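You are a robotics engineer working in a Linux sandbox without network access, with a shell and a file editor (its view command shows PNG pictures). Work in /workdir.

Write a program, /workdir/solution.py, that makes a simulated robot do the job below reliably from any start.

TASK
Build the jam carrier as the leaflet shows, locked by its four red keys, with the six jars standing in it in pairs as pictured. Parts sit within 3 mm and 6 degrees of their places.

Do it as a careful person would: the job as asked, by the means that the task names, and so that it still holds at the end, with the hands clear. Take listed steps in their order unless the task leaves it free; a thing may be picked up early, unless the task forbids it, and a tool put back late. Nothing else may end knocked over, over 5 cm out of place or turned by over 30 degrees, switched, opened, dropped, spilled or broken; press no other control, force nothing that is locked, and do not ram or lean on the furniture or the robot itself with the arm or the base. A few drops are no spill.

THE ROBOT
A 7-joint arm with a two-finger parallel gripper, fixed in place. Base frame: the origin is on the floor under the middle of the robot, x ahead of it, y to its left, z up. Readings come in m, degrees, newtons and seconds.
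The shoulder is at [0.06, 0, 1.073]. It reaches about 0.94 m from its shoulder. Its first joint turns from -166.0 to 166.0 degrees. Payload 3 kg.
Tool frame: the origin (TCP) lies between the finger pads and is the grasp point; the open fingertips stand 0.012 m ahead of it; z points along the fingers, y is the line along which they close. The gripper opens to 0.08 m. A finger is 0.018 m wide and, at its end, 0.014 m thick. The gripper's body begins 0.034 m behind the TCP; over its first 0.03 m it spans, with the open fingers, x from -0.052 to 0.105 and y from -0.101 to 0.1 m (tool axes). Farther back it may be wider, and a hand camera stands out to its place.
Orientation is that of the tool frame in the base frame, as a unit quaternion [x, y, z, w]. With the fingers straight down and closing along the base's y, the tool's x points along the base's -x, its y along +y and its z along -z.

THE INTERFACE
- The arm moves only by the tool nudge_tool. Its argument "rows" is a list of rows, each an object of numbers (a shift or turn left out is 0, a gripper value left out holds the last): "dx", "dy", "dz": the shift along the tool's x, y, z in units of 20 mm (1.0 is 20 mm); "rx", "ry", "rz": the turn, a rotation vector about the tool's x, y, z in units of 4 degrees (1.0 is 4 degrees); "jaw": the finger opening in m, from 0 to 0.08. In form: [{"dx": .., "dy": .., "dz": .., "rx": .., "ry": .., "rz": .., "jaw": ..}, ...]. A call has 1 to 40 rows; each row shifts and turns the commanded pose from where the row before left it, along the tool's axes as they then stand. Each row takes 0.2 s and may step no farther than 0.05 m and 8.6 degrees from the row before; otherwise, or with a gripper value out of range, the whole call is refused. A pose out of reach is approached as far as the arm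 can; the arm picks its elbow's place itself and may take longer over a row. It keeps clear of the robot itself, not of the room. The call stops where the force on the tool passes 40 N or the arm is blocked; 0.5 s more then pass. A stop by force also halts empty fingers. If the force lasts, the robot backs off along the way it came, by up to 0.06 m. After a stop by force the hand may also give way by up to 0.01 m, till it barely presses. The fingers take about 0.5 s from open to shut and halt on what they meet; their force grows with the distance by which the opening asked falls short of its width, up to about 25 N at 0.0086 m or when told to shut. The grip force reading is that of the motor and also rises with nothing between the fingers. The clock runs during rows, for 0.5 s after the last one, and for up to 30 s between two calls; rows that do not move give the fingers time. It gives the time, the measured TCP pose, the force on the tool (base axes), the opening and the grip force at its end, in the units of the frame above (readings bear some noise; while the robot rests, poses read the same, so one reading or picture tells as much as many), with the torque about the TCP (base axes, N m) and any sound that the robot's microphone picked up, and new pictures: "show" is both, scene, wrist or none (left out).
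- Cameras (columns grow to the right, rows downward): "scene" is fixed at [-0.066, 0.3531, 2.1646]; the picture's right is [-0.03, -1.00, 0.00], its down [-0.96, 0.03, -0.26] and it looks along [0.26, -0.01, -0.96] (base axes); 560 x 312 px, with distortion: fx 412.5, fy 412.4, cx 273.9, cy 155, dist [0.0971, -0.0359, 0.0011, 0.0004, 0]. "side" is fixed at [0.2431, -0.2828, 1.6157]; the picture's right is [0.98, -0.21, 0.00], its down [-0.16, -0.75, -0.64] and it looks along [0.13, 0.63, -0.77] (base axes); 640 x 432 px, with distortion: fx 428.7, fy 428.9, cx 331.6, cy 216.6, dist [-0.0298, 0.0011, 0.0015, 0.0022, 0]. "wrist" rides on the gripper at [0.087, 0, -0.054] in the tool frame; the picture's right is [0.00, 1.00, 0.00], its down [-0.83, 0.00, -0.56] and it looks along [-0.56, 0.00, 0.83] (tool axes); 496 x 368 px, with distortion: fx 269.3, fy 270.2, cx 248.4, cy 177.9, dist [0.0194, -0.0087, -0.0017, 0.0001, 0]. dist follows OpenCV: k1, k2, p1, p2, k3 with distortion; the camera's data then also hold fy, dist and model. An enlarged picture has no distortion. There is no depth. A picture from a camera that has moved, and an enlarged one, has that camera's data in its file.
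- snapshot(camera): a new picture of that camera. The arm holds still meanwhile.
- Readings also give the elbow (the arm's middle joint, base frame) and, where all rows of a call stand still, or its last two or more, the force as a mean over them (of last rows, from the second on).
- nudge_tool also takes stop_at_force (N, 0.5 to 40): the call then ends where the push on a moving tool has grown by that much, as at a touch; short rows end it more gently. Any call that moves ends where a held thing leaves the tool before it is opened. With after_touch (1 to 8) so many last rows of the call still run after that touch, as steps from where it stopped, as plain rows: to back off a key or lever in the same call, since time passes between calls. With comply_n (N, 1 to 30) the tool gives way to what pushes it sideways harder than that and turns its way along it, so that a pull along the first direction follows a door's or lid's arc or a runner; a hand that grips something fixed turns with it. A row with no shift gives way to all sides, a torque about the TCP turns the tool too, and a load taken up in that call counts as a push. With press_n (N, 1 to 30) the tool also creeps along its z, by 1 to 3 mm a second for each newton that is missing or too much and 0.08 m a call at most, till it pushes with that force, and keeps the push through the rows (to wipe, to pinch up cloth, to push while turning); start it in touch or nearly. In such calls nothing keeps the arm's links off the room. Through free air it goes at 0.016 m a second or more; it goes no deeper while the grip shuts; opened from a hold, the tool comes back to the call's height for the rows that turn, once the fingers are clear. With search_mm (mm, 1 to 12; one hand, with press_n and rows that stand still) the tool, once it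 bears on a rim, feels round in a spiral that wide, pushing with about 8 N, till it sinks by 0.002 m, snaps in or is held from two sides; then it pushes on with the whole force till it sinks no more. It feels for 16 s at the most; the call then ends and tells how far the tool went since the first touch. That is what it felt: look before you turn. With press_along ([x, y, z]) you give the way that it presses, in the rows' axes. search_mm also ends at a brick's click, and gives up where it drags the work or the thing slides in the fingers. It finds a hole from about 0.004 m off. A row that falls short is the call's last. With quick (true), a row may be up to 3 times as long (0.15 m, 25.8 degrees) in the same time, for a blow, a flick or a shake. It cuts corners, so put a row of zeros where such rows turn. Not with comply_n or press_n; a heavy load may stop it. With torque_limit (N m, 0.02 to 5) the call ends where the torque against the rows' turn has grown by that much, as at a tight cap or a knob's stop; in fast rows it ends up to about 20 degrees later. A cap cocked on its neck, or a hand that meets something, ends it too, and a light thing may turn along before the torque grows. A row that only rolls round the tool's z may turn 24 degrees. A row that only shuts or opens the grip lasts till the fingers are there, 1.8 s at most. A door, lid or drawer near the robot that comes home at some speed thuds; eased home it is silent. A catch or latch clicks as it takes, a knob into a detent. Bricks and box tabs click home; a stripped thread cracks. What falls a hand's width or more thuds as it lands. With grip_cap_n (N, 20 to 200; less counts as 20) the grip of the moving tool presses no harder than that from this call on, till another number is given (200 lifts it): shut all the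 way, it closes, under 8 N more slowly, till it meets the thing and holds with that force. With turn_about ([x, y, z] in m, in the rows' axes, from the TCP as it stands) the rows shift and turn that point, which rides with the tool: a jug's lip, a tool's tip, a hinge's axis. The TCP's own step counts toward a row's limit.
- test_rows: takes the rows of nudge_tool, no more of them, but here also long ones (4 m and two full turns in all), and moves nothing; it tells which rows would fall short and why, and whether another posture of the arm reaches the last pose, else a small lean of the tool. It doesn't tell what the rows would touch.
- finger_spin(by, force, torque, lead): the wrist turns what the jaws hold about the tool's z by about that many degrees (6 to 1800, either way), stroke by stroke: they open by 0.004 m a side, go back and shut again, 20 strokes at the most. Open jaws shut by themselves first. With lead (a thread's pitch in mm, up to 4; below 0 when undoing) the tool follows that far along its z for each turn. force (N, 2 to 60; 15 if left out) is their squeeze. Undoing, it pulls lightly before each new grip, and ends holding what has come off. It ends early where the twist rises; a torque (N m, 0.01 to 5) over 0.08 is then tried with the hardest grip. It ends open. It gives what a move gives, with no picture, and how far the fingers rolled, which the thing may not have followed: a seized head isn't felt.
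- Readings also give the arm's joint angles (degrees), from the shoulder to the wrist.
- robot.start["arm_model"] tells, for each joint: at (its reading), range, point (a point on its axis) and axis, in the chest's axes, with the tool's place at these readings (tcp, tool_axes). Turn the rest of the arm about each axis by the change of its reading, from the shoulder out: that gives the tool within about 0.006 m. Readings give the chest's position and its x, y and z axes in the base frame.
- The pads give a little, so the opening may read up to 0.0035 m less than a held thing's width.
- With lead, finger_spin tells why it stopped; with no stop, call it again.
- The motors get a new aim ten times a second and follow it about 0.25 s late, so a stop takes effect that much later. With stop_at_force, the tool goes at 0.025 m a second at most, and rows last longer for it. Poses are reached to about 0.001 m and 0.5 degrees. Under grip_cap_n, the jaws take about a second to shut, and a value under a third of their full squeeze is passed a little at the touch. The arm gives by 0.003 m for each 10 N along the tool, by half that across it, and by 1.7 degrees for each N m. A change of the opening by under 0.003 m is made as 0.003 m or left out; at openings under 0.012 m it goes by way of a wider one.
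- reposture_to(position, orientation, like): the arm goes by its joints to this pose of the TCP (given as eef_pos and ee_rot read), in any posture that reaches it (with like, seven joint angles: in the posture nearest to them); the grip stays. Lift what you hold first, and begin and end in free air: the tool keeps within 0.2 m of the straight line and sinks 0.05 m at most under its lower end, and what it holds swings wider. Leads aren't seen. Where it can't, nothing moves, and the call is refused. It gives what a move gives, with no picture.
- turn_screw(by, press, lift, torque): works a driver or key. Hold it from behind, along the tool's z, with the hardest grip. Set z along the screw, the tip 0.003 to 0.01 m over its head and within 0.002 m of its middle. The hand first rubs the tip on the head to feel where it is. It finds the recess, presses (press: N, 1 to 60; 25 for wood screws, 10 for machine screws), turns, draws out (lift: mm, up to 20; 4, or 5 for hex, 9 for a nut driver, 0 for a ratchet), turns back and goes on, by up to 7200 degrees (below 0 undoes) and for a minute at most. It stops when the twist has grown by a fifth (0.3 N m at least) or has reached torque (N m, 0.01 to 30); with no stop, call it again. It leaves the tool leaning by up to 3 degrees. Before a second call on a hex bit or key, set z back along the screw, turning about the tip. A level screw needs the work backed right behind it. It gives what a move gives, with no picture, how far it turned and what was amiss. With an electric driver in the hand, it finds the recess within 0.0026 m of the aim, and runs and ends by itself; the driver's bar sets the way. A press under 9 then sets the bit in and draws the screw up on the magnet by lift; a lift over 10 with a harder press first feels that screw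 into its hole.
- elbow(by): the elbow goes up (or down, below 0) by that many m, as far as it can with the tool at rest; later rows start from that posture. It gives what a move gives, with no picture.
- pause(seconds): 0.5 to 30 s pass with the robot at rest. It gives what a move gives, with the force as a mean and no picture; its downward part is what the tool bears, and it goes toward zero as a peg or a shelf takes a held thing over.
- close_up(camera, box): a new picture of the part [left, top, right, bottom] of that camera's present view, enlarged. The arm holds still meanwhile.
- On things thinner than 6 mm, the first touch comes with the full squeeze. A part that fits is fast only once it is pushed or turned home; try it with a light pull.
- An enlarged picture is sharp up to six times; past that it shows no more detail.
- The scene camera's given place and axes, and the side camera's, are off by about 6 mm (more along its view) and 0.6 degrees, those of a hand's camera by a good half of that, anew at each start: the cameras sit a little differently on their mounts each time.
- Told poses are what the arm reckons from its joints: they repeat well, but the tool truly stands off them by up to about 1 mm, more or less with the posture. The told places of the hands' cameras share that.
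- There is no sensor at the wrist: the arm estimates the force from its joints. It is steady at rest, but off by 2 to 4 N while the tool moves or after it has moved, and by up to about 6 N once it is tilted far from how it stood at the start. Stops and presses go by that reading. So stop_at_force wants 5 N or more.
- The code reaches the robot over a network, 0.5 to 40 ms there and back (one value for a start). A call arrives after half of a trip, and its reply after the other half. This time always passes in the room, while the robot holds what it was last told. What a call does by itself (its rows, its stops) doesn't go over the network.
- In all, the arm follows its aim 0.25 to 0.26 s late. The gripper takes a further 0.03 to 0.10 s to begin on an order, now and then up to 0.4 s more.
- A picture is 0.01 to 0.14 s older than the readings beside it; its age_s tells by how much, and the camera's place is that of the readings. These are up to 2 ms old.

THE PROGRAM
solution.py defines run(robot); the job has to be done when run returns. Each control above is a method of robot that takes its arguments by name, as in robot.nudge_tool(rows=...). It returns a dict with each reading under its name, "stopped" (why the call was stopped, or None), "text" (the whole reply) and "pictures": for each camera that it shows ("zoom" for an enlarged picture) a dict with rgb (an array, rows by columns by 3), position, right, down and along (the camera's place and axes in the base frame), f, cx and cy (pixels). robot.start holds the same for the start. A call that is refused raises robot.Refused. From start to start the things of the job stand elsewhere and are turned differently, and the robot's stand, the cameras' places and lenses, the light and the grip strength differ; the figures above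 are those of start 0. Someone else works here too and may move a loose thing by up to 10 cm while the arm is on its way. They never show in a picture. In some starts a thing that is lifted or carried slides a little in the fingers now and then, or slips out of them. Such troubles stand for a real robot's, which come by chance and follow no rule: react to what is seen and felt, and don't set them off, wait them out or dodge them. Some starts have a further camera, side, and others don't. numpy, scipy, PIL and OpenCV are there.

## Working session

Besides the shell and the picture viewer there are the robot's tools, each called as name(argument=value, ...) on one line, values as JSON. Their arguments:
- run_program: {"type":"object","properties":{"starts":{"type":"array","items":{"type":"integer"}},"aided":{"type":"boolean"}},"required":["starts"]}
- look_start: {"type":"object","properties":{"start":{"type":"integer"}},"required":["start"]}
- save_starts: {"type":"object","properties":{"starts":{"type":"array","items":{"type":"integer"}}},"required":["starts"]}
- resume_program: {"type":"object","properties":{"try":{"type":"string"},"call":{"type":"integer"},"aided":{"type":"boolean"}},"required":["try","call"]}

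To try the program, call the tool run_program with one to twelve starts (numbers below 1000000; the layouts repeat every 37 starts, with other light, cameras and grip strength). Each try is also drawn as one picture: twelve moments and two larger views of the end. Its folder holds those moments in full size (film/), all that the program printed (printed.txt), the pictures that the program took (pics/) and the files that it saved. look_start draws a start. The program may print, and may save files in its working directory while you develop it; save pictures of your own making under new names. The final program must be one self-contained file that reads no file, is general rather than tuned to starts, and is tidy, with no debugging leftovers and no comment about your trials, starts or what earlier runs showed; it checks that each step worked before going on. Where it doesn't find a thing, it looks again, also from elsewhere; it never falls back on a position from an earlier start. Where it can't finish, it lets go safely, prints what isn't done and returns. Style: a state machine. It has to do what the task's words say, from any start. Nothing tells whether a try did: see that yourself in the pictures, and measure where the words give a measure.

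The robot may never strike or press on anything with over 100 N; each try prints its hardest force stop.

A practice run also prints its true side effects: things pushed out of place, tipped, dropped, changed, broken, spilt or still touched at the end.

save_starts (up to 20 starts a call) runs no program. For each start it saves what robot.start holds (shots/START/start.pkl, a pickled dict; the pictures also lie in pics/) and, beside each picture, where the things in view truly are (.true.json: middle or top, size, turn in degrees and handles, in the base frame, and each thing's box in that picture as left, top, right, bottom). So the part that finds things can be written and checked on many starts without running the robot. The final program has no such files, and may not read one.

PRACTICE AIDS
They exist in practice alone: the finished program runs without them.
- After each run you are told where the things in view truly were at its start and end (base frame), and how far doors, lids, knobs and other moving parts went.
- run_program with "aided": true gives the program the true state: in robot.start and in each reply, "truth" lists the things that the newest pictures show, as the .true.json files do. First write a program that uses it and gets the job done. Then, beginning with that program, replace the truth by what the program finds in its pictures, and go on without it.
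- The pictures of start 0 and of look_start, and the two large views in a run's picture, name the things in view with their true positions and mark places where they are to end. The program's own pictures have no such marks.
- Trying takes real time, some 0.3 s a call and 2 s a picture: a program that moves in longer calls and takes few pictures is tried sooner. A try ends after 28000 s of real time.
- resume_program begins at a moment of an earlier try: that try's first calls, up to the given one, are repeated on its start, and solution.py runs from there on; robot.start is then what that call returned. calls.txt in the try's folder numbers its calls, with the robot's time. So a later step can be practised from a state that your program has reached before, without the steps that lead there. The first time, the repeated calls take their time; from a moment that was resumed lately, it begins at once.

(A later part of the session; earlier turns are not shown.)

```bash
cd /workdir && cat src/e_plan.py
```

```text
# ---------------------------------------------------------------- planning

HOVER = 100.0
TABLE_MARGIN = 90.0
MOVABLE = {RED_KEY: 2.0, HANDLE_BAR: 4.0, **{jar: 2.0 for jar in JARS}}
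# The room that building needs, in the carrier's frame: half length, half width and the height that may stand there.
ROOM = ((160, 90, 0), (255, 25, 0), (195, 115, 48), (130, 175, 85))
LATE_ROOM = ((140, 90, 0), (130, 175, 85))
FLOOR_ROOM = ((131, 28, 0), (94, 72, 0))
CARRIER_ROOM = ((125, 84, 0),)
BAR_SHOVES = dict(push_bar=Hold(0, grasp(71, 17), 20), centre_bar=Hold(0, grasp(0, 17), 20))
KEY_TOOL, DIVIDER_TOOL = grasp(-116.5, 46, -41), spin(Z, 90) @ grasp(35, 71, 48)


class Step:
    """A part to be built in. Each goal is a seat in the carrier and the pose at which the part is lowered.

    It is brought to `hover` above that pose, held off it in one of the ways `askew`; `within` is how near its seat it must be seen.
    """

    def __init__(self, kind, method, seats, away=0.0, proud=0.0, turns=None, room=LATE_ROOM, hover=HOVER, askew=(UPRIGHT,),
                 within=3.0):
        self.kind, self.method, self.room, self.within = kind, method, room, within
        self.hovers = [shift(0, 0, hover) @ T for T in askew]
        self.goals = [(end @ seat @ turn, end @ shift(-away, 0, proud) @ seat @ turn)
                      for end, seat in seats for turn in turns or kind.turns]


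THREAD_BAR, PUSH_BAR, CENTRE_BAR = [
    Step(HANDLE_BAR, method, [(end, shift(x, 0, 128)) for end in BOTH_WAYS], away, turns=[UPRIGHT], hover=30)
    for method, x, away in (('thread_bar', -95, 148), ('push_bar', 0, 0), ('centre_bar', 0, 0))]


def leaflet_steps():
    """The steps in the leaflet's order, but for those of the bar, which come before the last two keys."""
    def pair(kind, method, seat, **options):
        return [Step(kind, method, [(end, seat)], **options) for end in BOTH_WAYS]

    return (pair(CARRIER_END, 'slide_on', shift(-95) @ spin(Z, 90), away=47, room=ROOM, hover=45)
            + pair(RED_KEY, 'drop_key', shift(-108.5, 0, 4), proud=4, turns=[UPRIGHT], room=ROOM, hover=60,
                   askew=[shift(-8)], within=6)
            + pair(CARRIER_SIDE, 'hang_side', shift(0, 64, 24))
            + [Step(LONG_DIVIDER, 'set_divider', [(UPRIGHT, shift(0, 0, 18))], askew=[spin(Z, 24), spin(Z, -24)])]
            + pair(SHORT_DIVIDER, 'cross_divider', shift(30.4, 0, 24) @ spin(Z, 90), proud=8)
            + [Step(JARS[k], 'stand_jar', [(UPRIGHT, shift(61 * (k - 1), y, 24))], within=5) for k in (1, 0, 2) for y in (-32, 32)]
            + pair(RED_KEY, 'pin_bar', shift(-108.5, 0, 124), proud=3, turns=[UPRIGHT], hover=52, askew=[shift(-5)], within=6))


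class Move:
    """A thing, the hold on it and where it is lowered: in the carrier for a step, else on the table."""

    def __init__(self, thing, hold, entry, method, step=None, seat=None):
        self.thing, self.turn, self.hold, self.width = thing, thing.kind.turns[hold.turn], hold.pose, hold.width
        self.entry, self.method, self.step, self.seat = entry, method, step, seat


def intrusion(points, T, room):
    """How deep each point reaches into the room of a carrier standing at T."""
    x, y, z = np.moveaxis(np.abs(apply(inv(T), points)), -1, 0)
    return np.max([np.where(z >= height, np.minimum(length - x, width - y), -99) for length, width, height in room], 0)


class Planner:
    def __init__(self, world, kinematics):
        self.world, self.kinematics = world, kinematics
        self.lean_strains = {}
        self.site, self.room, self.lane, self.stuck = None, ROOM, [], []

    def costs(self, tools, gaps, obstacles, rises=(0, 15, 40, 70, HOVER), least=0.8):
        """For each pose of the tool, what it costs to come down to it; infinite where it can't."""
        q, spare = self.kinematics.solve(tools)
        above, spare_above = self.kinematics.solve([shifted(T, rises[-1] * Z) for T in tools])
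        spare = np.where(np.abs(above - q)[:, 4:].max(1) < 50, np.minimum(spare, spare_above), -1)
        joints, gaps = self.kinematics.forward(q)[1], np.broadcast_to(gaps, len(tools))
        costs = np.full(len(tools), np.inf)
        for k in np.flatnonzero(spare > 2):
            room = obstacles.arm_clearance(joints[k])
            for rise in rises:
                if room > least:
                    room = min(room, obstacles.clearance(shifted(tools[k], rise * Z), gaps[k]))
            if room > least:
                costs[k] = max(8 - room, 0) ** 2 / 8 + max(14 - spare[k], 0) ** 2 / 40 + max(abs(q[k, 4]) - 70, 0) / 40
        return costs

    def narrow(self, holds, poses, room, obstacles, choice):
        """The holds that work on a part at one of the poses, the cheapest first; that pose's number is noted as `choice`."""
        if not holds:
            return []
        costs = self.costs([T @ hold.pose for hold in holds for T in poses], [hold.width + room for hold in holds for _ in poses],
                           obstacles).reshape(len(holds), -1)
        return sorted((hold._replace(cost=hold.cost + cost.min(), **{choice: cost.argmin()})
                       for hold, cost in zip(holds, costs) if cost.min() < np.inf), key=lambda hold: hold.cost)

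    def picks(self, holds, kind, T, obstacles):
        return self.narrow(holds, [T @ turn for turn in kind.turns], JAW_ROOM, obstacles, 'turn')

    def next_move(self, step, may_drag):
        """What to do next toward a step: clear the site, drag the floor there, regrip the part or build it in."""
        world = self.world
        self.site, hold = self.best_site() if may_drag else (world.floor.pose, None)
        path = [] if hold is None else self.drag_path(self.site)
        self.lane = [apply(T, FLOOR.cloud[::5]) for T in path]
        for thing in self.movable():
            points = apply(thing.pose, thing.shape.cloud)
            in_lane = any(intrusion(points, T, FLOOR_ROOM).max() > 0 for T in path[1:])
            hemmed = may_drag and intrusion(apply(thing.pose, thing.kind.reach), self.site, CARRIER_ROOM).max() > 0
            in_way = in_lane or intrusion(points, self.site, step.room[:1]).max() > 8
            if in_way or hemmed or intrusion(points, self.site, step.room).max() > (0 if may_drag else 8):
                for self.room in [step.room] + [step.room[:1]] * bool(in_way):
                    move = self.aside(thing) or self.make_room(thing)
                    if move:
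                        return move
                if in_way and may_drag and thing not in self.stuck:
                    self.stuck.append(thing)
                    return self.next_move(step, may_drag)
                if in_way:
                    self.room = FLOOR_ROOM
                    return self.aside(thing) if in_lane else None
        self.room = step.room
        if hold is not None:
            return Move(world.floor, hold, self.site, 'drag')
        if step.method in BAR_SHOVES:
            return self.shove(step)
        loose = [t for t in world.of(step.kind) if t.seat is None]
        strays = [t for t in loose if t.stance or intrusion(t.middle, world.floor.pose, CARRIER_ROOM) > -10]
        return (self.build(step, strays) if 0 < len(strays) < len(loose) else None) or self.build(step, loose)

    def movable(self):
        return [t for t in self.world.things if t.kind in MOVABLE and t.seat is None]

    def shove(self, step):
        """A move that takes the bar as it hangs in the carrier, to slide it along."""
        bar, hold, options = self.world.bar, BAR_SHOVES[step.method], []
        for seat, entry in step.goals:
            turn = np.argmin([apart(bar.seat @ turn, seat)[1] for turn in bar.kind.turns])
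            if step is CENTRE_BAR or (inv(seat) @ bar.seat)[0, 3] < 0:
                cost = self.costs([bar.pose @ bar.kind.turns[turn] @ hold.pose], hold.width + JAW_ROOM, self.world.obstacles())
                options.append((cost[0], Move(bar, hold._replace(turn=turn), entry, step.method, step, seat)))
        return min(options, key=lambda option: option[0])[1]

    def build(self, step, loose):
        """A move that builds one of these things in, or else brings one nearer to that."""
        world, kind = self.world, step.kind
        arrivals = self.narrow(kind.grasps, [world.floor.pose @ entry for _, entry in step.goals], 4, world.obstacles(*loose), 'goal')
        options = [(hold.cost + np.linalg.norm(thing.middle - self.kinematics.shoulder) / 100, thing, hold)
                   for thing in loose for hold in self.picks(arrivals, kind, thing.pose, world.obstacles())[:1]]
        if options:
            _, thing, hold = min(options, key=lambda option: option[0])
            seat, entry = step.goals[hold.goal]
            return Move(thing, hold, entry, step.method, step, seat)
        loose.sort(key=lambda t: t.stance)
        for attempt, thing in itertools.product((self.aside, self.make_room), loose if arrivals else ()):
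            move = attempt(thing, arrivals)
            if move:
                return move
        return None

    def grid(self, pitch):
        """Places on the table within easy reach."""
        span = np.arange(-760, 761, pitch)
        places = np.array([(x, y, 0) for x in span for y in span if 330 < np.hypot(x, y) < 750], float)
        places += np.r_[self.kinematics.shoulder[:2], self.world.table]
        return places[self.world.inside(places, TABLE_MARGIN) > 0]

    def spots(self, thing, rest, avoid):
        """Poses on free parts of the table, outside the room of the site, the roomiest first."""
        world = self.world
        others = np.vstack([apply(T, shape.cloud[::3]) for shape, T in world.bodies(thing)] + self.lane + list(avoid))
        tree = cKDTree(others[:, :2])
        places = self.grid(25)
        places = places[tree.query(places[:, :2])[0] > 25]
        centred = shift(*-apply(rest, thing.shape.middle)[:2]) @ rest
        outline = apply(centred, thing.shape.cloud[::9])
        ranked = []
        for yaw in range(0, 1 if thing.kind in JARS and rest is UPRIGHT else 360, 30):
            points = apply(spin(Z, yaw), outline) + places[:, None]
            room = tree.query(points[..., :2])[0].min(1)
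            reach = apply(spin(Z, yaw) @ centred, thing.kind.reach) + places[:, None]
            depth = np.maximum(intrusion(points, self.site, self.room).max(1), intrusion(reach, self.site, CARRIER_ROOM).max(1))
            free = (room > 14) & (depth < -8) & (world.inside(points, TABLE_MARGIN).min(1) > -10)
            cost = 0.05 * np.linalg.norm(places - thing.middle, axis=1) - np.minimum(room, 90)
            ranked += [(cost[k], shift(*places[k]) @ spin(Z, yaw) @ centred) for k in np.flatnonzero(free)]
        return [T for _, T in sorted(ranked, key=lambda spot: spot[0])][:150]

    def slots(self, thing, rest):
        """Free poses in the slots of the rack."""
        rack = self.world.of(RACK_OF_SIDES)[0]
        centred = shift(*-apply(rest, thing.shape.middle)[:2]) @ rest
        leeway = 132 - apply(centred, thing.shape.corners)[:, 0].max()
        tree = cKDTree(self.world.obstacles(thing, rack).points)
        poses = [rack.pose @ shift(share * leeway, y, 8) @ turn @ centred
                 for share in (0, 0.5, -0.5, 0.9, -0.9) for y in SLOTS[thing.kind] for turn in BOTH_WAYS]
        return [T for T in poses if tree.query(apply(T, thing.shape.cloud))[0].min() > 10]

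    def aside(self, thing, onward=None, avoid=(), ignoring=()):
        """A move that takes a thing from where it is and parks it."""
        picks = self.picks(thing.kind.grasps + thing.kind.regrips, thing.kind, thing.pose, self.world.obstacles(*ignoring))
        return self.park(thing, picks, onward, avoid, ignoring)

    def park(self, thing, holds, onward=None, avoid=(), ignoring=()):
        """A move that puts a thing down in the handiest rest that one of the holds allows.

        With `onward`, it goes where one of those holds can take it or, if it is not yet upright, where it can be turned further.
        """
        def suiting(rests, choice):
            return [hold for hold in choice if any(bare.clearance(rest @ turn @ hold.pose, hold.width + 10) > 1.5
                                                   for rest in rests for turn in BOTH_WAYS)]

        kind = thing.kind
        obstacles, bare = self.world.obstacles(thing, *ignoring), Obstacles([], -8 * (kind in SLOTS))
        for number, rest in enumerate(kind.rests[:thing.stance + 1]):
            slotted, fitting = kind in SLOTS and number < 2, suiting([rest], holds)
            following = suiting(kind.rests[:number], suiting([rest], kind.regrips)) if number else (onward or [])[:8]
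            for spot in (self.slots(thing, rest) if slotted else self.spots(thing, rest, avoid)) if fitting else ():
                if onward and following and not self.picks(following, kind, spot, obstacles):
                    continue
                for hold in self.narrow(fitting[:8], [spot @ T for T in kind.turns], 10, obstacles, 'goal')[:1]:
                    return Move(thing, hold, spot @ kind.turns[hold.goal], 'slot_in' if slotted else 'set_down')
        return None

    def make_room(self, thing, onward=None):
        """A move that takes away something that keeps the hand from this thing."""
        near = sorted((t for t in self.movable() if t is not thing),
                      key=lambda t: np.linalg.norm(apply(t.pose, t.shape.cloud) - thing.middle, axis=1).min())[:4]
        ring = np.array([thing.middle + r * level(a) for r in (50, 100) for a in range(0, 360, 20)])
        for group in [g for size in (1, 2, 3) for g in itertools.combinations(near, size)]:
            for blocker in group if self.aside(thing, onward, ignoring=group) else ():
                move = self.aside(blocker, avoid=[ring])
                if move:
                    return move
        return None

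    def best_site(self):
        """Where to build: the floor's pose there, and the grasp that drags it there if it has to move."""
        world, floor = self.world, self.world.floor
        things = [t for t in world.things if t is not floor and t.kind is not CARRIER_END]
        clouds = [np.vstack([apply(t.pose, t.shape.rim[::14, :3]), t.corners]) for t in things]
        points, first = np.vstack(clouds), np.cumsum([0] + [len(c) for c in clouds[:-1]])
        reaches = np.vstack([apply(t.pose, t.kind.reach) for t in things])
        prices = np.array([MOVABLE.get(t.kind, 1000.0) + 100 * (t in self.stuck) for t in things])
        feet = np.array([(x, y, 0) for x in (-150, 150) for y in (-80, 80)])

        def price(depths):
            return np.where(depths > 0, prices, 0.3 * np.clip(1 + depths / 15, 0, 1)).sum()

        def depths_in(T):
            return np.maximum(np.maximum.reduceat(intrusion(points, T, ROOM), first),
                              intrusion(reaches, T, CARRIER_ROOM).reshape(len(things), -1).max(1))

        sites = [floor.pose] + [shift(*place) @ spin(Z, heading(floor.pose[:3, 0]) + turn)
                                for place in self.grid(20) if np.linalg.norm(place - floor.pose[:3, 3]) < 280
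                                for turn in range(-130, 131, 10)]
        sites = [T for T in sites if T is floor.pose or world.inside(apply(T, feet)).min() > -15]
        costs = np.array([price(depths_in(T)) + (0 if T is floor.pose else 1.5 + np.dot(apart(T, floor.pose), (0.005, 0.012)))
                          for T in sites])
        fixed = world.obstacles(floor, *[t for t in world.things if t.kind in MOVABLE or t.kind is CARRIER_END])
        best = (np.inf, floor.pose, None)
        for k in np.argsort(costs):
            T = sites[k]
            if costs[k] >= min(best[0], 500):
                break
            cost = costs[k] + self.lean_strain(T)
            cost += self.strain(T, fixed) if cost < best[0] else 0
            if cost >= best[0]:
                continue
            if T is floor.pose:
                best = (cost, T, None)
                continue
            path = self.drag_path(T)
            swept = np.max([intrusion(points, step, FLOOR_ROOM) for step in path[1:]], 0)
            depths = np.maximum(depths_in(T), np.maximum.reduceat(swept, first))
            cost += price(depths) - price(depths_in(T))
            obstacles = world.obstacles(floor, *[t for t, depth in zip(things, depths) if depth > 0])
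            for hold in CARRIER_FLOOR.grasps if cost < best[0] else ():
                tools = [step @ hold.pose for step in path]
                if np.ptp(self.kinematics.solve(tools)[0][:, 6]) < 180:
                    strain = self.costs(tools, hold.width + JAW_ROOM, obstacles, rises=(0, 40, HOVER), least=4).max()
                    best = min(best, (cost + strain / 4, T, hold), key=lambda site: site[0])
        return best[1:]

    def drag_path(self, site):
        """The floor's poses from where it lies to a site."""
        start = self.world.floor.pose
        way, turn = site[:3, 3] - start[:3, 3], wrap(heading(site[:3, 0]) - heading(start[:3, 0]))
        return [shifted(start, share * way) @ spin(Z, share * turn) for share in np.linspace(0, 1, 9)]

    def lean_strain(self, site):
        """What it costs the arm to lean in to the keys and dividers; it only depends on the site's reach and turn."""
        outward = (site[:3, 3] - self.kinematics.shoulder) * (1, 1, 0)
        reach, turn = 15 * round(np.linalg.norm(outward) / 15), 5 * round(wrap(heading(site[:3, 0]) - heading(outward), 180) / 5)
        if (reach, turn) not in self.lean_strains:
            T = shift(self.kinematics.shoulder[0] + reach, self.kinematics.shoulder[1], self.world.table) @ spin(Z, turn)
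            tools = [T @ end @ tool for tool in (KEY_TOOL, DIVIDER_TOOL) for end in BOTH_WAYS]
            costs = self.costs(tools, 20, Obstacles([], self.world.table - 10), (0, HOVER))
            flips = 0.02 * np.abs(self.kinematics.solve(tools)[0][:, 2])
            self.lean_strains[reach, turn] = (costs + flips)[:2].sum() + (costs + flips)[2:].min()
        return self.lean_strains[reach, turn]

    def strain(self, site, obstacles):
        """What the poses cost that leave the arm the least choice."""
        keys = [site @ end @ KEY_TOOL for end in BOTH_WAYS]
        sides = [site @ end @ shift(0, 64, 24) @ turn @ grasp(-33, 38) for end in BOTH_WAYS for turn in BOTH_WAYS]
        ends = [site @ end @ shift(-142, 0, 0) @ spin(Z, a) @ grasp(0, 152) for end in BOTH_WAYS for a in (90, -90)]
        bars = [site @ end @ shift(x, 0, 128) @ grasp(-20, 15) for end in BOTH_WAYS for x in (-245, 90)]
        costs = self.costs(keys + sides + ends + bars, 20, obstacles)
        for k in (10, 12):
            if obstacles.clearance(bars[k - 10], 20, (BAR, inv(grasp(-20, 15)))) < 15:
                costs[k] = np.inf
        return 0.2 * costs[:2].sum() + costs[2:10].reshape(4, 2).min(1).sum() + costs[10:].reshape(2, 2).max(1).min()

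    def view(self, target, distance, azimuths, elevations, thing=None):
        """The first of these views on a place that the arm can take, unless a later one shows much more of the thing."""
        tools = [shift(*target) @ spin(Z, azimuth) @ DOWN @ spin(Y, elevation - 55.8) @ shift(*-apply(CAMERA, distance * Z))
                 for azimuth in azimuths for elevation in elevations]
        costs = self.costs(tools, 80, self.world.obstacles(), rises=(0,), least=15)
        tools = [tool for tool, cost in zip(tools, costs) if cost < 1 and self.near_enough(apply(tool, (0, 0, -120)))]
        if thing is None or not tools:
            return tools[0] if tools else None
        points = apply(thing.pose, thing.shape.skin[::3])
        hidden = np.array([hidden_by(self.world.bodies(thing), points, (tool @ CAMERA)[:3, 3]).mean() for tool in tools])
        return tools[np.argmax(hidden < hidden.min() + 0.15)]

    def near_enough(self, point):
        """Whether a point is near enough to the robot or to the things for no wall to be feared there."""
        return self.world.outline is None or np.linalg.norm((point - self.kinematics.shoulder)[:2]) < 520 \
            or self.world.inside(point, 170) > 0

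    def route(self, start, joints, goal, gap, obstacles, load=None):
        """Joint angles that lead from straight above or beside the start to straight above or beside the goal, or None.

        The way is clear of everything and as low as may be.
        """
        def room(T):
            return obstacles.clearance(T, gap, load)

        def leads(end, gate):
            least = min(room(end) - 1, 15)
            return all(room(between(end, gate, share)) > least for share in np.linspace(1, 0, int(apart(end, gate)[0] / 10) + 2))

        def options():
            if load:
                relief = Relief(obstacles, gap, load)
                gates = [next((gate for gate in self.gates(end, other, q, relief) if leads(end, gate[0])), None)
                         for end, other, q in zip(ends, ends[::-1], postures)]
                for swerve in (200, 0) if all(gates) else ():
                    yield self.bent(gates[0][1], gates[1][1], relief, load, swerve)
            for rise in (None, 0, 40, 80, 120, 170, 230, 300):
                gates = [self.lifted(end, q, end[2, 3] if rise is None else max(start[2, 3], goal[2, 3]) + rise)
                         for end, q in zip(ends, postures)]
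                if leads(start, gates[0][0]) and leads(goal, gates[1][0]):
                    yield self.sweep([q for _, q in gates])

        ends, postures = (start, goal), (joints, self.kinematics.solve([goal])[0][0])
        for sweep in options() if obstacles.clearance(goal, gap) > 0 else ():
            across, arms = self.kinematics.forward(sweep)[:2]
            if all(room(T) > 18 and obstacles.arm_clearance(arm) > 5 for T, arm in zip(across[1:], arms[1:])):
                return sweep
        return None

    def gates(self, end, other, joints, relief):
        """Poses in free air near one end of a way, each with its joint angles, the lowest and nearest first."""
        offsets = np.array([0 * Z] + [far * level(a) for far in (25, 50, 90, 140) for a in range(0, 360, 30)])
        offsets[:, 2] = (relief.lowest(end, offsets) - end[2, 3]).clip(0)
        costs = offsets[:, 2] + 0.3 * np.linalg.norm(offsets, axis=1) + 0.2 * np.linalg.norm(offsets + (end - other)[:3, 3], axis=1)
        tools = [shifted(end, offset) for offset in offsets[costs.argsort()]
                 if not offset[:2].any() or self.world.inside(end[:3, 3] + offset) > 0]
        q, spare = self.kinematics.settle([end] + tools, [joints] * (len(tools) + 1))
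        return [(T, posture) for T, posture, left in zip(tools, q[1:], spare[1:])
                if left > min(spare[0], 6) - 2 and abs(posture[4] - joints[4]) < 40]

    def bent(self, first, last, relief, load, swerve):
        """A sweep bent so that the load goes low and round what is tall, for it to come to no harm if it slips."""
        kinematics, (shape, within) = self.kinematics, load
        sweep = np.linspace(first, last, max(len(self.sweep([first, last])), 12))
        tools = kinematics.forward(sweep)[0]
        offsets = np.array(list(itertools.product(*[range(-swerve, swerve + 1, 25)] * 2, [0])), float)
        home, moves = len(offsets) // 2, offsets - offsets[:, None]
        allowed = np.abs(moves).max(2) < 51
        costs, choices = np.where(np.arange(len(offsets)) == home, 0, np.inf), []
        for before, T in zip(tools, tools[1:]):
            corners, places = apply(T @ within, shape.corners), T[:3, 3] + offsets
            fall = relief.lowest(T, offsets) - T[2, 3] + corners[:, 2].min() - self.world.table
            risk = 1 + fall / 25 + np.clip(60 - self.world.inside(corners.mean(0) + offsets), 0, None) / 40
            reach = np.linalg.norm((places - 200 * T[:3, 2] - kinematics.shoulder)[:, :2], axis=1)
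            safe = (self.world.inside(places) > 0) & (reach > 350) & (reach < 740)
            risk[~safe & offsets.any(1)] = np.inf
            length = np.linalg.norm(moves + (T - before)[:3, 3], axis=2) + np.linalg.norm(moves, axis=2) / 4 + 3
            totals = np.where(allowed, costs[:, None] + length * risk, np.inf)
            costs = totals.min(0)
            choices.append(totals.argmin(0))
        path = [home]
        for choice in choices[::-1]:
            path.append(choice[path[-1]])
        bends = gaussian_filter1d(offsets[path[::-1]], 0.8, axis=0)
        bends[[0, -1]] = 0
        tools[:, :3, 3] += bends
        least = np.array([tools[0, 2, 3], *map(relief.lowest, tools[1:-1]), tools[-1, 2, 3]])
        way = np.cumsum([0] + [np.hypot(*(b - a)[:2, 3]) + 2 * apart(a, b)[1] for a, b in zip(tools, tools[1:])])
        tools[1:-1, 2, 3] = (least - 1.2 * np.abs(way - way[:, None])).max(1)[1:-1]
        q, spare = kinematics.settle(tools, sweep)
        smooth = spare.min() > min(spare[0], spare[-1], 4) - 2 and np.abs(np.diff(q, axis=0)).max() < 25
        return self.sweep(q) if smooth else sweep

    def lifted(self, T, joints, height):
        """The pose raised to a height and drawn in as far as the arm's reach asks, with its joint angles."""
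        inward = unit((self.kinematics.shoulder - T[:3, 3]) * (1, 1, 0))
        tools = [shifted(T, (height - T[2, 3]) * Z + drawn * inward) for drawn in range(0, 300, 20)]
        q, spare = self.kinematics.settle(tools, [joints] * len(tools))
        best = np.argmax(spare > min(spare.max(), 0) - 4)
        return tools[best], q[best]

    def sweep(self, postures):
        """Even steps of the joints through some postures, each step a small one for the tool."""
        def at(shares):
            return np.stack([np.interp(shares, np.linspace(0, 1, len(postures)), angles) for angles in np.transpose(postures)], 1)

        shares = np.linspace(0, 1, 120)
        dense = self.kinematics.forward(at(shares))[0]
        way = np.cumsum([0] + [np.max(np.divide(apart(a, b), (19, 3.7))) + 1e-6 for a, b in zip(dense, dense[1:])])
        return at(np.interp(np.linspace(0, way[-1], int(way[-1]) + 2), way, shares))
```

```bash
cd /workdir && cat src/d_world.py
```

```text
# ---------------------------------------------------------------- the things

UPRIGHT = np.eye(4)
BOTH_WAYS = (UPRIGHT, spin(Z, 180))


def grasp(x, z, lean=0.0, back=0.0):
    """The tool's pose on a part, closing along the part's y. A positive lean lifts the camera."""
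    return shift(x, 0, z) @ DOWN @ spin(Y, lean) @ shift(0, 0, -back)


def resting(shape, turn):
    """The pose of a shape that lies on the table, turned so."""
    return shifted(turn, -apply(turn, shape.corners)[:, 2].min() * Z)


# A grasp with its cost and the width of what it grips; the planner adds the part's turn and the goal that suit it.
Hold = collections.namedtuple('Hold', 'cost pose width turn goal', defaults=(0, 0))
JAW_ROOM = 14


class Kind:
    """A sort of thing: how it looks, the grasps that build it in and the hand's span round it.

    `rests` are the ways it can be put down, the handiest first; `regrips` are further grasps to turn it from one to another.
    `double` is a turn after which it looks nearly the same.
    """

    def __init__(self, name, shape, colour, count=1, grasps=(), regrips=(), rests=(), period=180, sight=None, span=(0, 0),
                 double=None):
        self.name, self.shape, self.colour, self.count, self.sight = name, shape, colour, count, sight or shape
        self.grasps, self.regrips, self.period, self.double = list(grasps), list(regrips), period, double
        self.rests = [UPRIGHT] + [resting(shape, turn) for turn in rests]
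        self.reach = np.array([(x, y, 0) for x in (-1, 0, 1) for y in (-1, 0, 1)]) * np.r_[span, 0]
        self.turns = [spin(Z, a) for a in range(0, 360, max(period, 10))]


ON_EDGE, ON_FACE, ON_HEAD = spin(Y, 90), spin(X, 90), spin(X, 180)
KEY_GRASPS = [Hold(cost, grasp(x, z, lean), 16) for cost, x, z, lean in (
    (0, -5, 35, 0), (0.3, -6, 35, -20), (0.5, -8, 38, -41), (0.5, -10, 38, -38), (1, -10.5, 38, -42), (1, 0, 41, 0),
    (1, 3, 35, 25), (1.5, 8, 37, 45), (1, -10, 33, -60), (1, -8, 30, -75), (1.5, -7, 30, -90), (2, 10, 33, 60), (2, 7, 30, 90))]
KEY_REGRIPS = [Hold(hold.cost + 1, spin(Z, 90) @ hold.pose, 16) for hold in KEY_GRASPS + [
    Hold(cost, grasp(x, z, lean), 16) for cost, x, z, lean in ((2, -9.5, 8, -118), (3, 9.5, 7, 143), (2, 0, 8, 180))]]
JAR_GRASPS = [Hold(abs(lean) / 15, grasp(0, 72, lean, abs(lean) / 20), 45) for lean in (0, 8, 15, -15, 22, 30, -30, 45, -45)]
JAR_REGRIPS = [Hold(2 + abs(abs(lean) - 50) / 20, grasp(0, z, lean, 5), 52)
               for z, lean in ((47, 45), (47, -45), (45, 60), (45, -60), (45, 75), (25, 135), (25, -135))]
END_GRASPS = [Hold(abs(lean) / 8, grasp(0, 152, lean), 10) for lean in (0, 10, -10, 20, -20, 30, -30, 45, -45, 60, -60)]
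END_REGRIPS = [Hold(8 + lean / 20 + back / 4, spin(Z, 90) @ grasp(0, 146, sense * lean, back), width) for sense in (1, -1)
               for lean, back, width in ((20, 0, 62), (35, 0, 62), (50, 0, 62), (50, 14, 54), (70, 10.5, 57))]
BAR_GRASPS = [Hold(abs(lean + 18) / 10, grasp(-20, 15, lean, abs(lean) / 10), 20) for lean in (-18, -10, 0, 15, 30)]
ROLLED = shift(0, 0, 8) @ inv(ON_FACE) @ shift(0, 0, -8)
BAR_REGRIPS = [Hold(3 + abs(lean) / 10, ROLLED @ grasp(x, 16, lean, abs(lean) / 10), 16) for x in (0, 30) for lean in (0, 20, -20, 40)]


def plate(name, shape, colour, count, grasps):
    """A kind of thin plate. One that lies flat is taken by its edges, stood on end in the rack and then taken by its faces."""
    _, half, height = shape.high
    faces = [Hold(3, grasp(x, height - 5, lean), 2 * half) for x in (0, 15, -15) for lean in (45, -45, 30, -30)]
    edges = [Hold(4 + abs(lean) / 30, shift(0, 0, height / 2) @ inv(ON_FACE) @ grasp(10, up - half, lean), height)
             for lean, up in ((0, 13), (10, 14.4), (-10, 14.4), (25, 15.7), (-25, 15.7), (40, 16), (-40, 16))]
    return Kind(name, shape, colour, count, [Hold(cost, hold, 2 * half) for cost, hold in grasps], faces + edges, [ON_EDGE, ON_FACE])


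CARRIER_FLOOR = Kind('floor', FLOOR, 'wood', 1, [Hold(0, grasp(x, 20) @ turn, 48) for x in (-111, 111) for turn in BOTH_WAYS])
CARRIER_END = Kind('end', END, 'wood', 2, END_GRASPS, END_REGRIPS, [ON_FACE])
CARRIER_SIDE = plate('side', SIDE, 'green', 2, [(abs(x + 33) / 20 + abs(lean) / 8, grasp(x, 38, lean))
                                                for x in (-33, -10, 15) for lean in (0, 15, -15)])
LONG_DIVIDER = plate('long divider', LONG, 'wood', 1, [(abs(x - 22) / 4, grasp(x, 35)) for x in (20, 22, 24)])
SHORT_DIVIDER = plate('short divider', SHORT, 'wood', 2, [(0, grasp(x, 39, lean)) for x in (35, 38, 41) for lean in (38, 42, 46, 50)])
HANDLE_BAR = Kind('bar', BAR, 'wood', 1, BAR_GRASPS, BAR_REGRIPS, [ON_FACE], span=(55, 105), double=ROLLED)
HANDLE_BAR.turns += [turn @ resting(BAR, ON_HEAD) for turn in BOTH_WAYS]
RED_KEY = Kind('key', KEY, 'red', 4, KEY_GRASPS, KEY_REGRIPS, [ON_EDGE, ON_FACE, ON_HEAD], span=(50, 50), double=spin(Z, 90))
JARS = [Kind(name + ' jar', JAR, colour, 2, JAR_GRASPS, JAR_REGRIPS, [ON_EDGE, ON_HEAD], period=1, sight=LID)
        for name, colour in (('damson', 'purple'), ('quince', 'yellow'), ('tomato', 'red'))]
RACK_OF_ENDS = Kind('rack of the ends', END_RACK, 'brown')
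RACK_OF_SIDES = Kind('rack of the sides', SIDE_RACK, 'brown')
KEY_BLOCK = Kind('key block', BLOCK, 'wood')
STANDING_LEAFLET = Kind('leaflet', LEAFLET, 'paper', period=360)
KINDS = [CARRIER_FLOOR, RACK_OF_SIDES, RACK_OF_ENDS, *JARS, KEY_BLOCK, HANDLE_BAR, STANDING_LEAFLET, RED_KEY]
RACKED = {RACK_OF_ENDS: [(CARRIER_END, 0, -25), (CARRIER_END, 0, 25)],
          RACK_OF_SIDES: [(CARRIER_SIDE, 0, 20), (CARRIER_SIDE, 0, 60), (LONG_DIVIDER, 0, -20),
                          (SHORT_DIVIDER, -71, -60), (SHORT_DIVIDER, 71, -60)]}
SLOTS = {CARRIER_SIDE: (20, 60), LONG_DIVIDER: (-20, -60), SHORT_DIVIDER: (-20, -60)}


class Thing:
    """`seat` is the pose in the carrier, once the thing is built in."""

    def __init__(self, kind, T):
        self.kind, self.shape, self.pose, self.seat = kind, kind.shape, T, None

    @property
    def middle(self):
        return apply(self.pose, self.shape.middle)

    @property
    def corners(self):
        return apply(self.pose, self.shape.corners)

    @property
    def stance(self):
        """The number of the rest that the thing is in; one more than there are if it is tilted."""
        likeness = [max(self.pose[2, :3] @ (rest @ turn)[2, :3] for turn in self.kind.turns) for rest in self.kind.rests]
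        return int(np.argmax(likeness + [0.98]))

    @property
    def sight(self):
        """The part of the shape by which the thing is best seen."""
        return self.kind.sight if self.pose[2, 2] > 0.9 else self.shape

    @property
    def level_frame(self):
        """A frame at the thing's middle with z up and x along the thing."""
        along = self.pose[:3, 0] if abs(self.pose[2, 0]) < 0.7 else self.pose[:3, 2]
        return shift(*self.middle) @ spin(Z, heading(along))


class World:
    """What is known of the things on the table."""

    def __init__(self, table):
        self.table, self.things = table, []
        self.floor = self.outline = None

    def of(self, kind):
        return [t for t in self.things if t.kind is kind]

    def built(self):
        return [t for t in self.things if t.seat is not None]

    def bodies(self, *but):
        return [(t.shape, t.pose) for t in self.things if t not in but]

    def known(self, *but):
        return [(t.shape, t.pose, t.kind.colour) for t in self.things if t not in but]

    def obstacles(self, *but):
        return Obstacles(self.bodies(*but), self.table)

    def add(self, kind, T):
        thing = Thing(kind, T)
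        self.things.append(thing)
        self.things += [Thing(part, T @ shift(x, y, 8)) for part, x, y in RACKED.get(kind, ())]
        if kind is CARRIER_FLOOR:
            self.floor, thing.seat = thing, UPRIGHT
        return thing

    @property
    def bar(self):
        return self.of(HANDLE_BAR)[0]

    def note(self, thing, T):
        """Takes note of a thing's pose. The bar counts as built in wherever it hangs in an end."""
        if thing is self.floor:
            self.place_carrier(T)
        thing.pose = T
        if thing.kind is HANDLE_BAR:
            seat = inv(self.floor.pose) @ T
            thing.seat = seat if (np.abs(apply(seat, BAR.middle) - (0, 0, 136)) < (110, 8, 8)).all() else None

    def place_carrier(self, T):
        for thing in self.built():
            thing.pose = T @ thing.seat

    def inside(self, points, beyond=0.0):
        """How far each point is within the outline of the things as first found, widened on the sides away from the robot."""
        normals, offsets = self.outline[:, :2], self.outline[:, 2]
        return -(points[..., :2] @ normals.T + offsets - beyond * (offsets < 0)).max(-1)


def calibrate(pictures, floor):
    """The hand camera's true mount and the floor's pose: roughly from the floor's edges, then with the finger pads' too."""
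    still = copy.copy(pictures[0])
    still.rgb, still.maps, still.tool, still.in_front = np.median([p.rgb for p in pictures], 0), {}, UPRIGHT, []
    slack, best = np.array([4, 4, 7, 0.4, 0.4, 0.4, 20, 20, 20, 0.01, 0.01, 10]), np.zeros(12)

    def placed(picture, x):
        picture.camera = picture.tool @ CAMERA @ motion(x[:6])
        return UPRIGHT if picture is still else floor @ motion(x[6:])

    def misses(x):
        return np.concatenate([x / slack] + [weight * (edges.predicted(placed(edges.picture, x)) - found)
                                             for edges, found, weight in sightings])

    for used, loose in ((pictures, 5), (pictures + [still], 2)):
        sightings = []
        for picture in used:
            shape, spacing, weight = (PADS, 2.0, 3) if picture is still else (FLOOR, 4.0, 1)
            fit = Fit(shape, placed(picture, best), [picture], (loose, loose, 5, 0.3, 0.3, loose / 5))
            if fit.support > 0.4 and fit.seen > 20:
                edges = Edges(picture, shape, fit.pose, spacing=spacing).read()
                found, merit = edges.match(np.zeros(edges.count), 0.5)
                sightings.append((edges, found, np.sqrt(merit * weight)))
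        for _ in range(4):
            miss, J = slopes(lambda d: misses(best + d), 12)
            best = best - np.linalg.lstsq(J, miss, rcond=None)[0]
    if len(sightings) < 5 or sightings[-1][0].picture is not still or misses(best).std() > 0.7:
        raise Trouble('the pictures of the floor do not agree')
    return CAMERA @ motion(best[:6]), floor @ motion(best[6:])


def table_grey(pictures):
    """The colour cast of the camera, from the grey table that fills most of its view."""
    chroma = np.vstack([p.chroma()[::4, ::4].reshape(-1, 2) + p.grey for p in pictures])
    grey = np.zeros(2)
    for reach in (0.2, 0.1, 0.06):
        grey = np.median(chroma[np.linalg.norm(chroma - grey, axis=1) < reach], 0)
    return tuple(grey)


def recognise(kind, pictures, known, middle, radius, fallen=False):
    """The likeliest pose of a thing of that kind on a patch of the table, or None."""
    def search(shape, colour, where=middle, reach=radius, least=0.45):
        rests = kind.rests if fallen or kind is RED_KEY else kind.rests[:1]
        patch, fits = Search(pictures, colour, known, where, reach), []
        for most, tumbled in [(2, False), (4, False), (8, False)] + [(4, True)] * fallen:
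            if not any(fit.merit > least + 0.15 + 0.2 * tumbled for fit in fits):
                for fit in patch.best(shape, rests, kind.period if len(rests) == 1 else 360, most, tumbled):
                    fit.merit -= 0.06 * tumbled
                    fits += [fit] * bool(fit.support > least / 2)
        best = max(fits, key=lambda fit: fit.merit, default=None)
        return best.pose if best and best.merit > least else None

    if kind is RACK_OF_ENDS:
        return search(RACKED_ENDS, 'wood')
    if kind is RACK_OF_SIDES:
        plate = search(RACK_PLATE, 'brown', least=0.1)
        sides = None if plate is None else search(RACKED_SIDES, 'green', plate[:3, 3], 120, 0.3)
        return None if sides is None else min(sides, sides @ shift(0, 80) @ spin(Z, 180), key=lambda T: apart(T, plate)[0])
    return search(kind.shape, kind.colour, least=0.2 if kind in JARS else 0.45)
```

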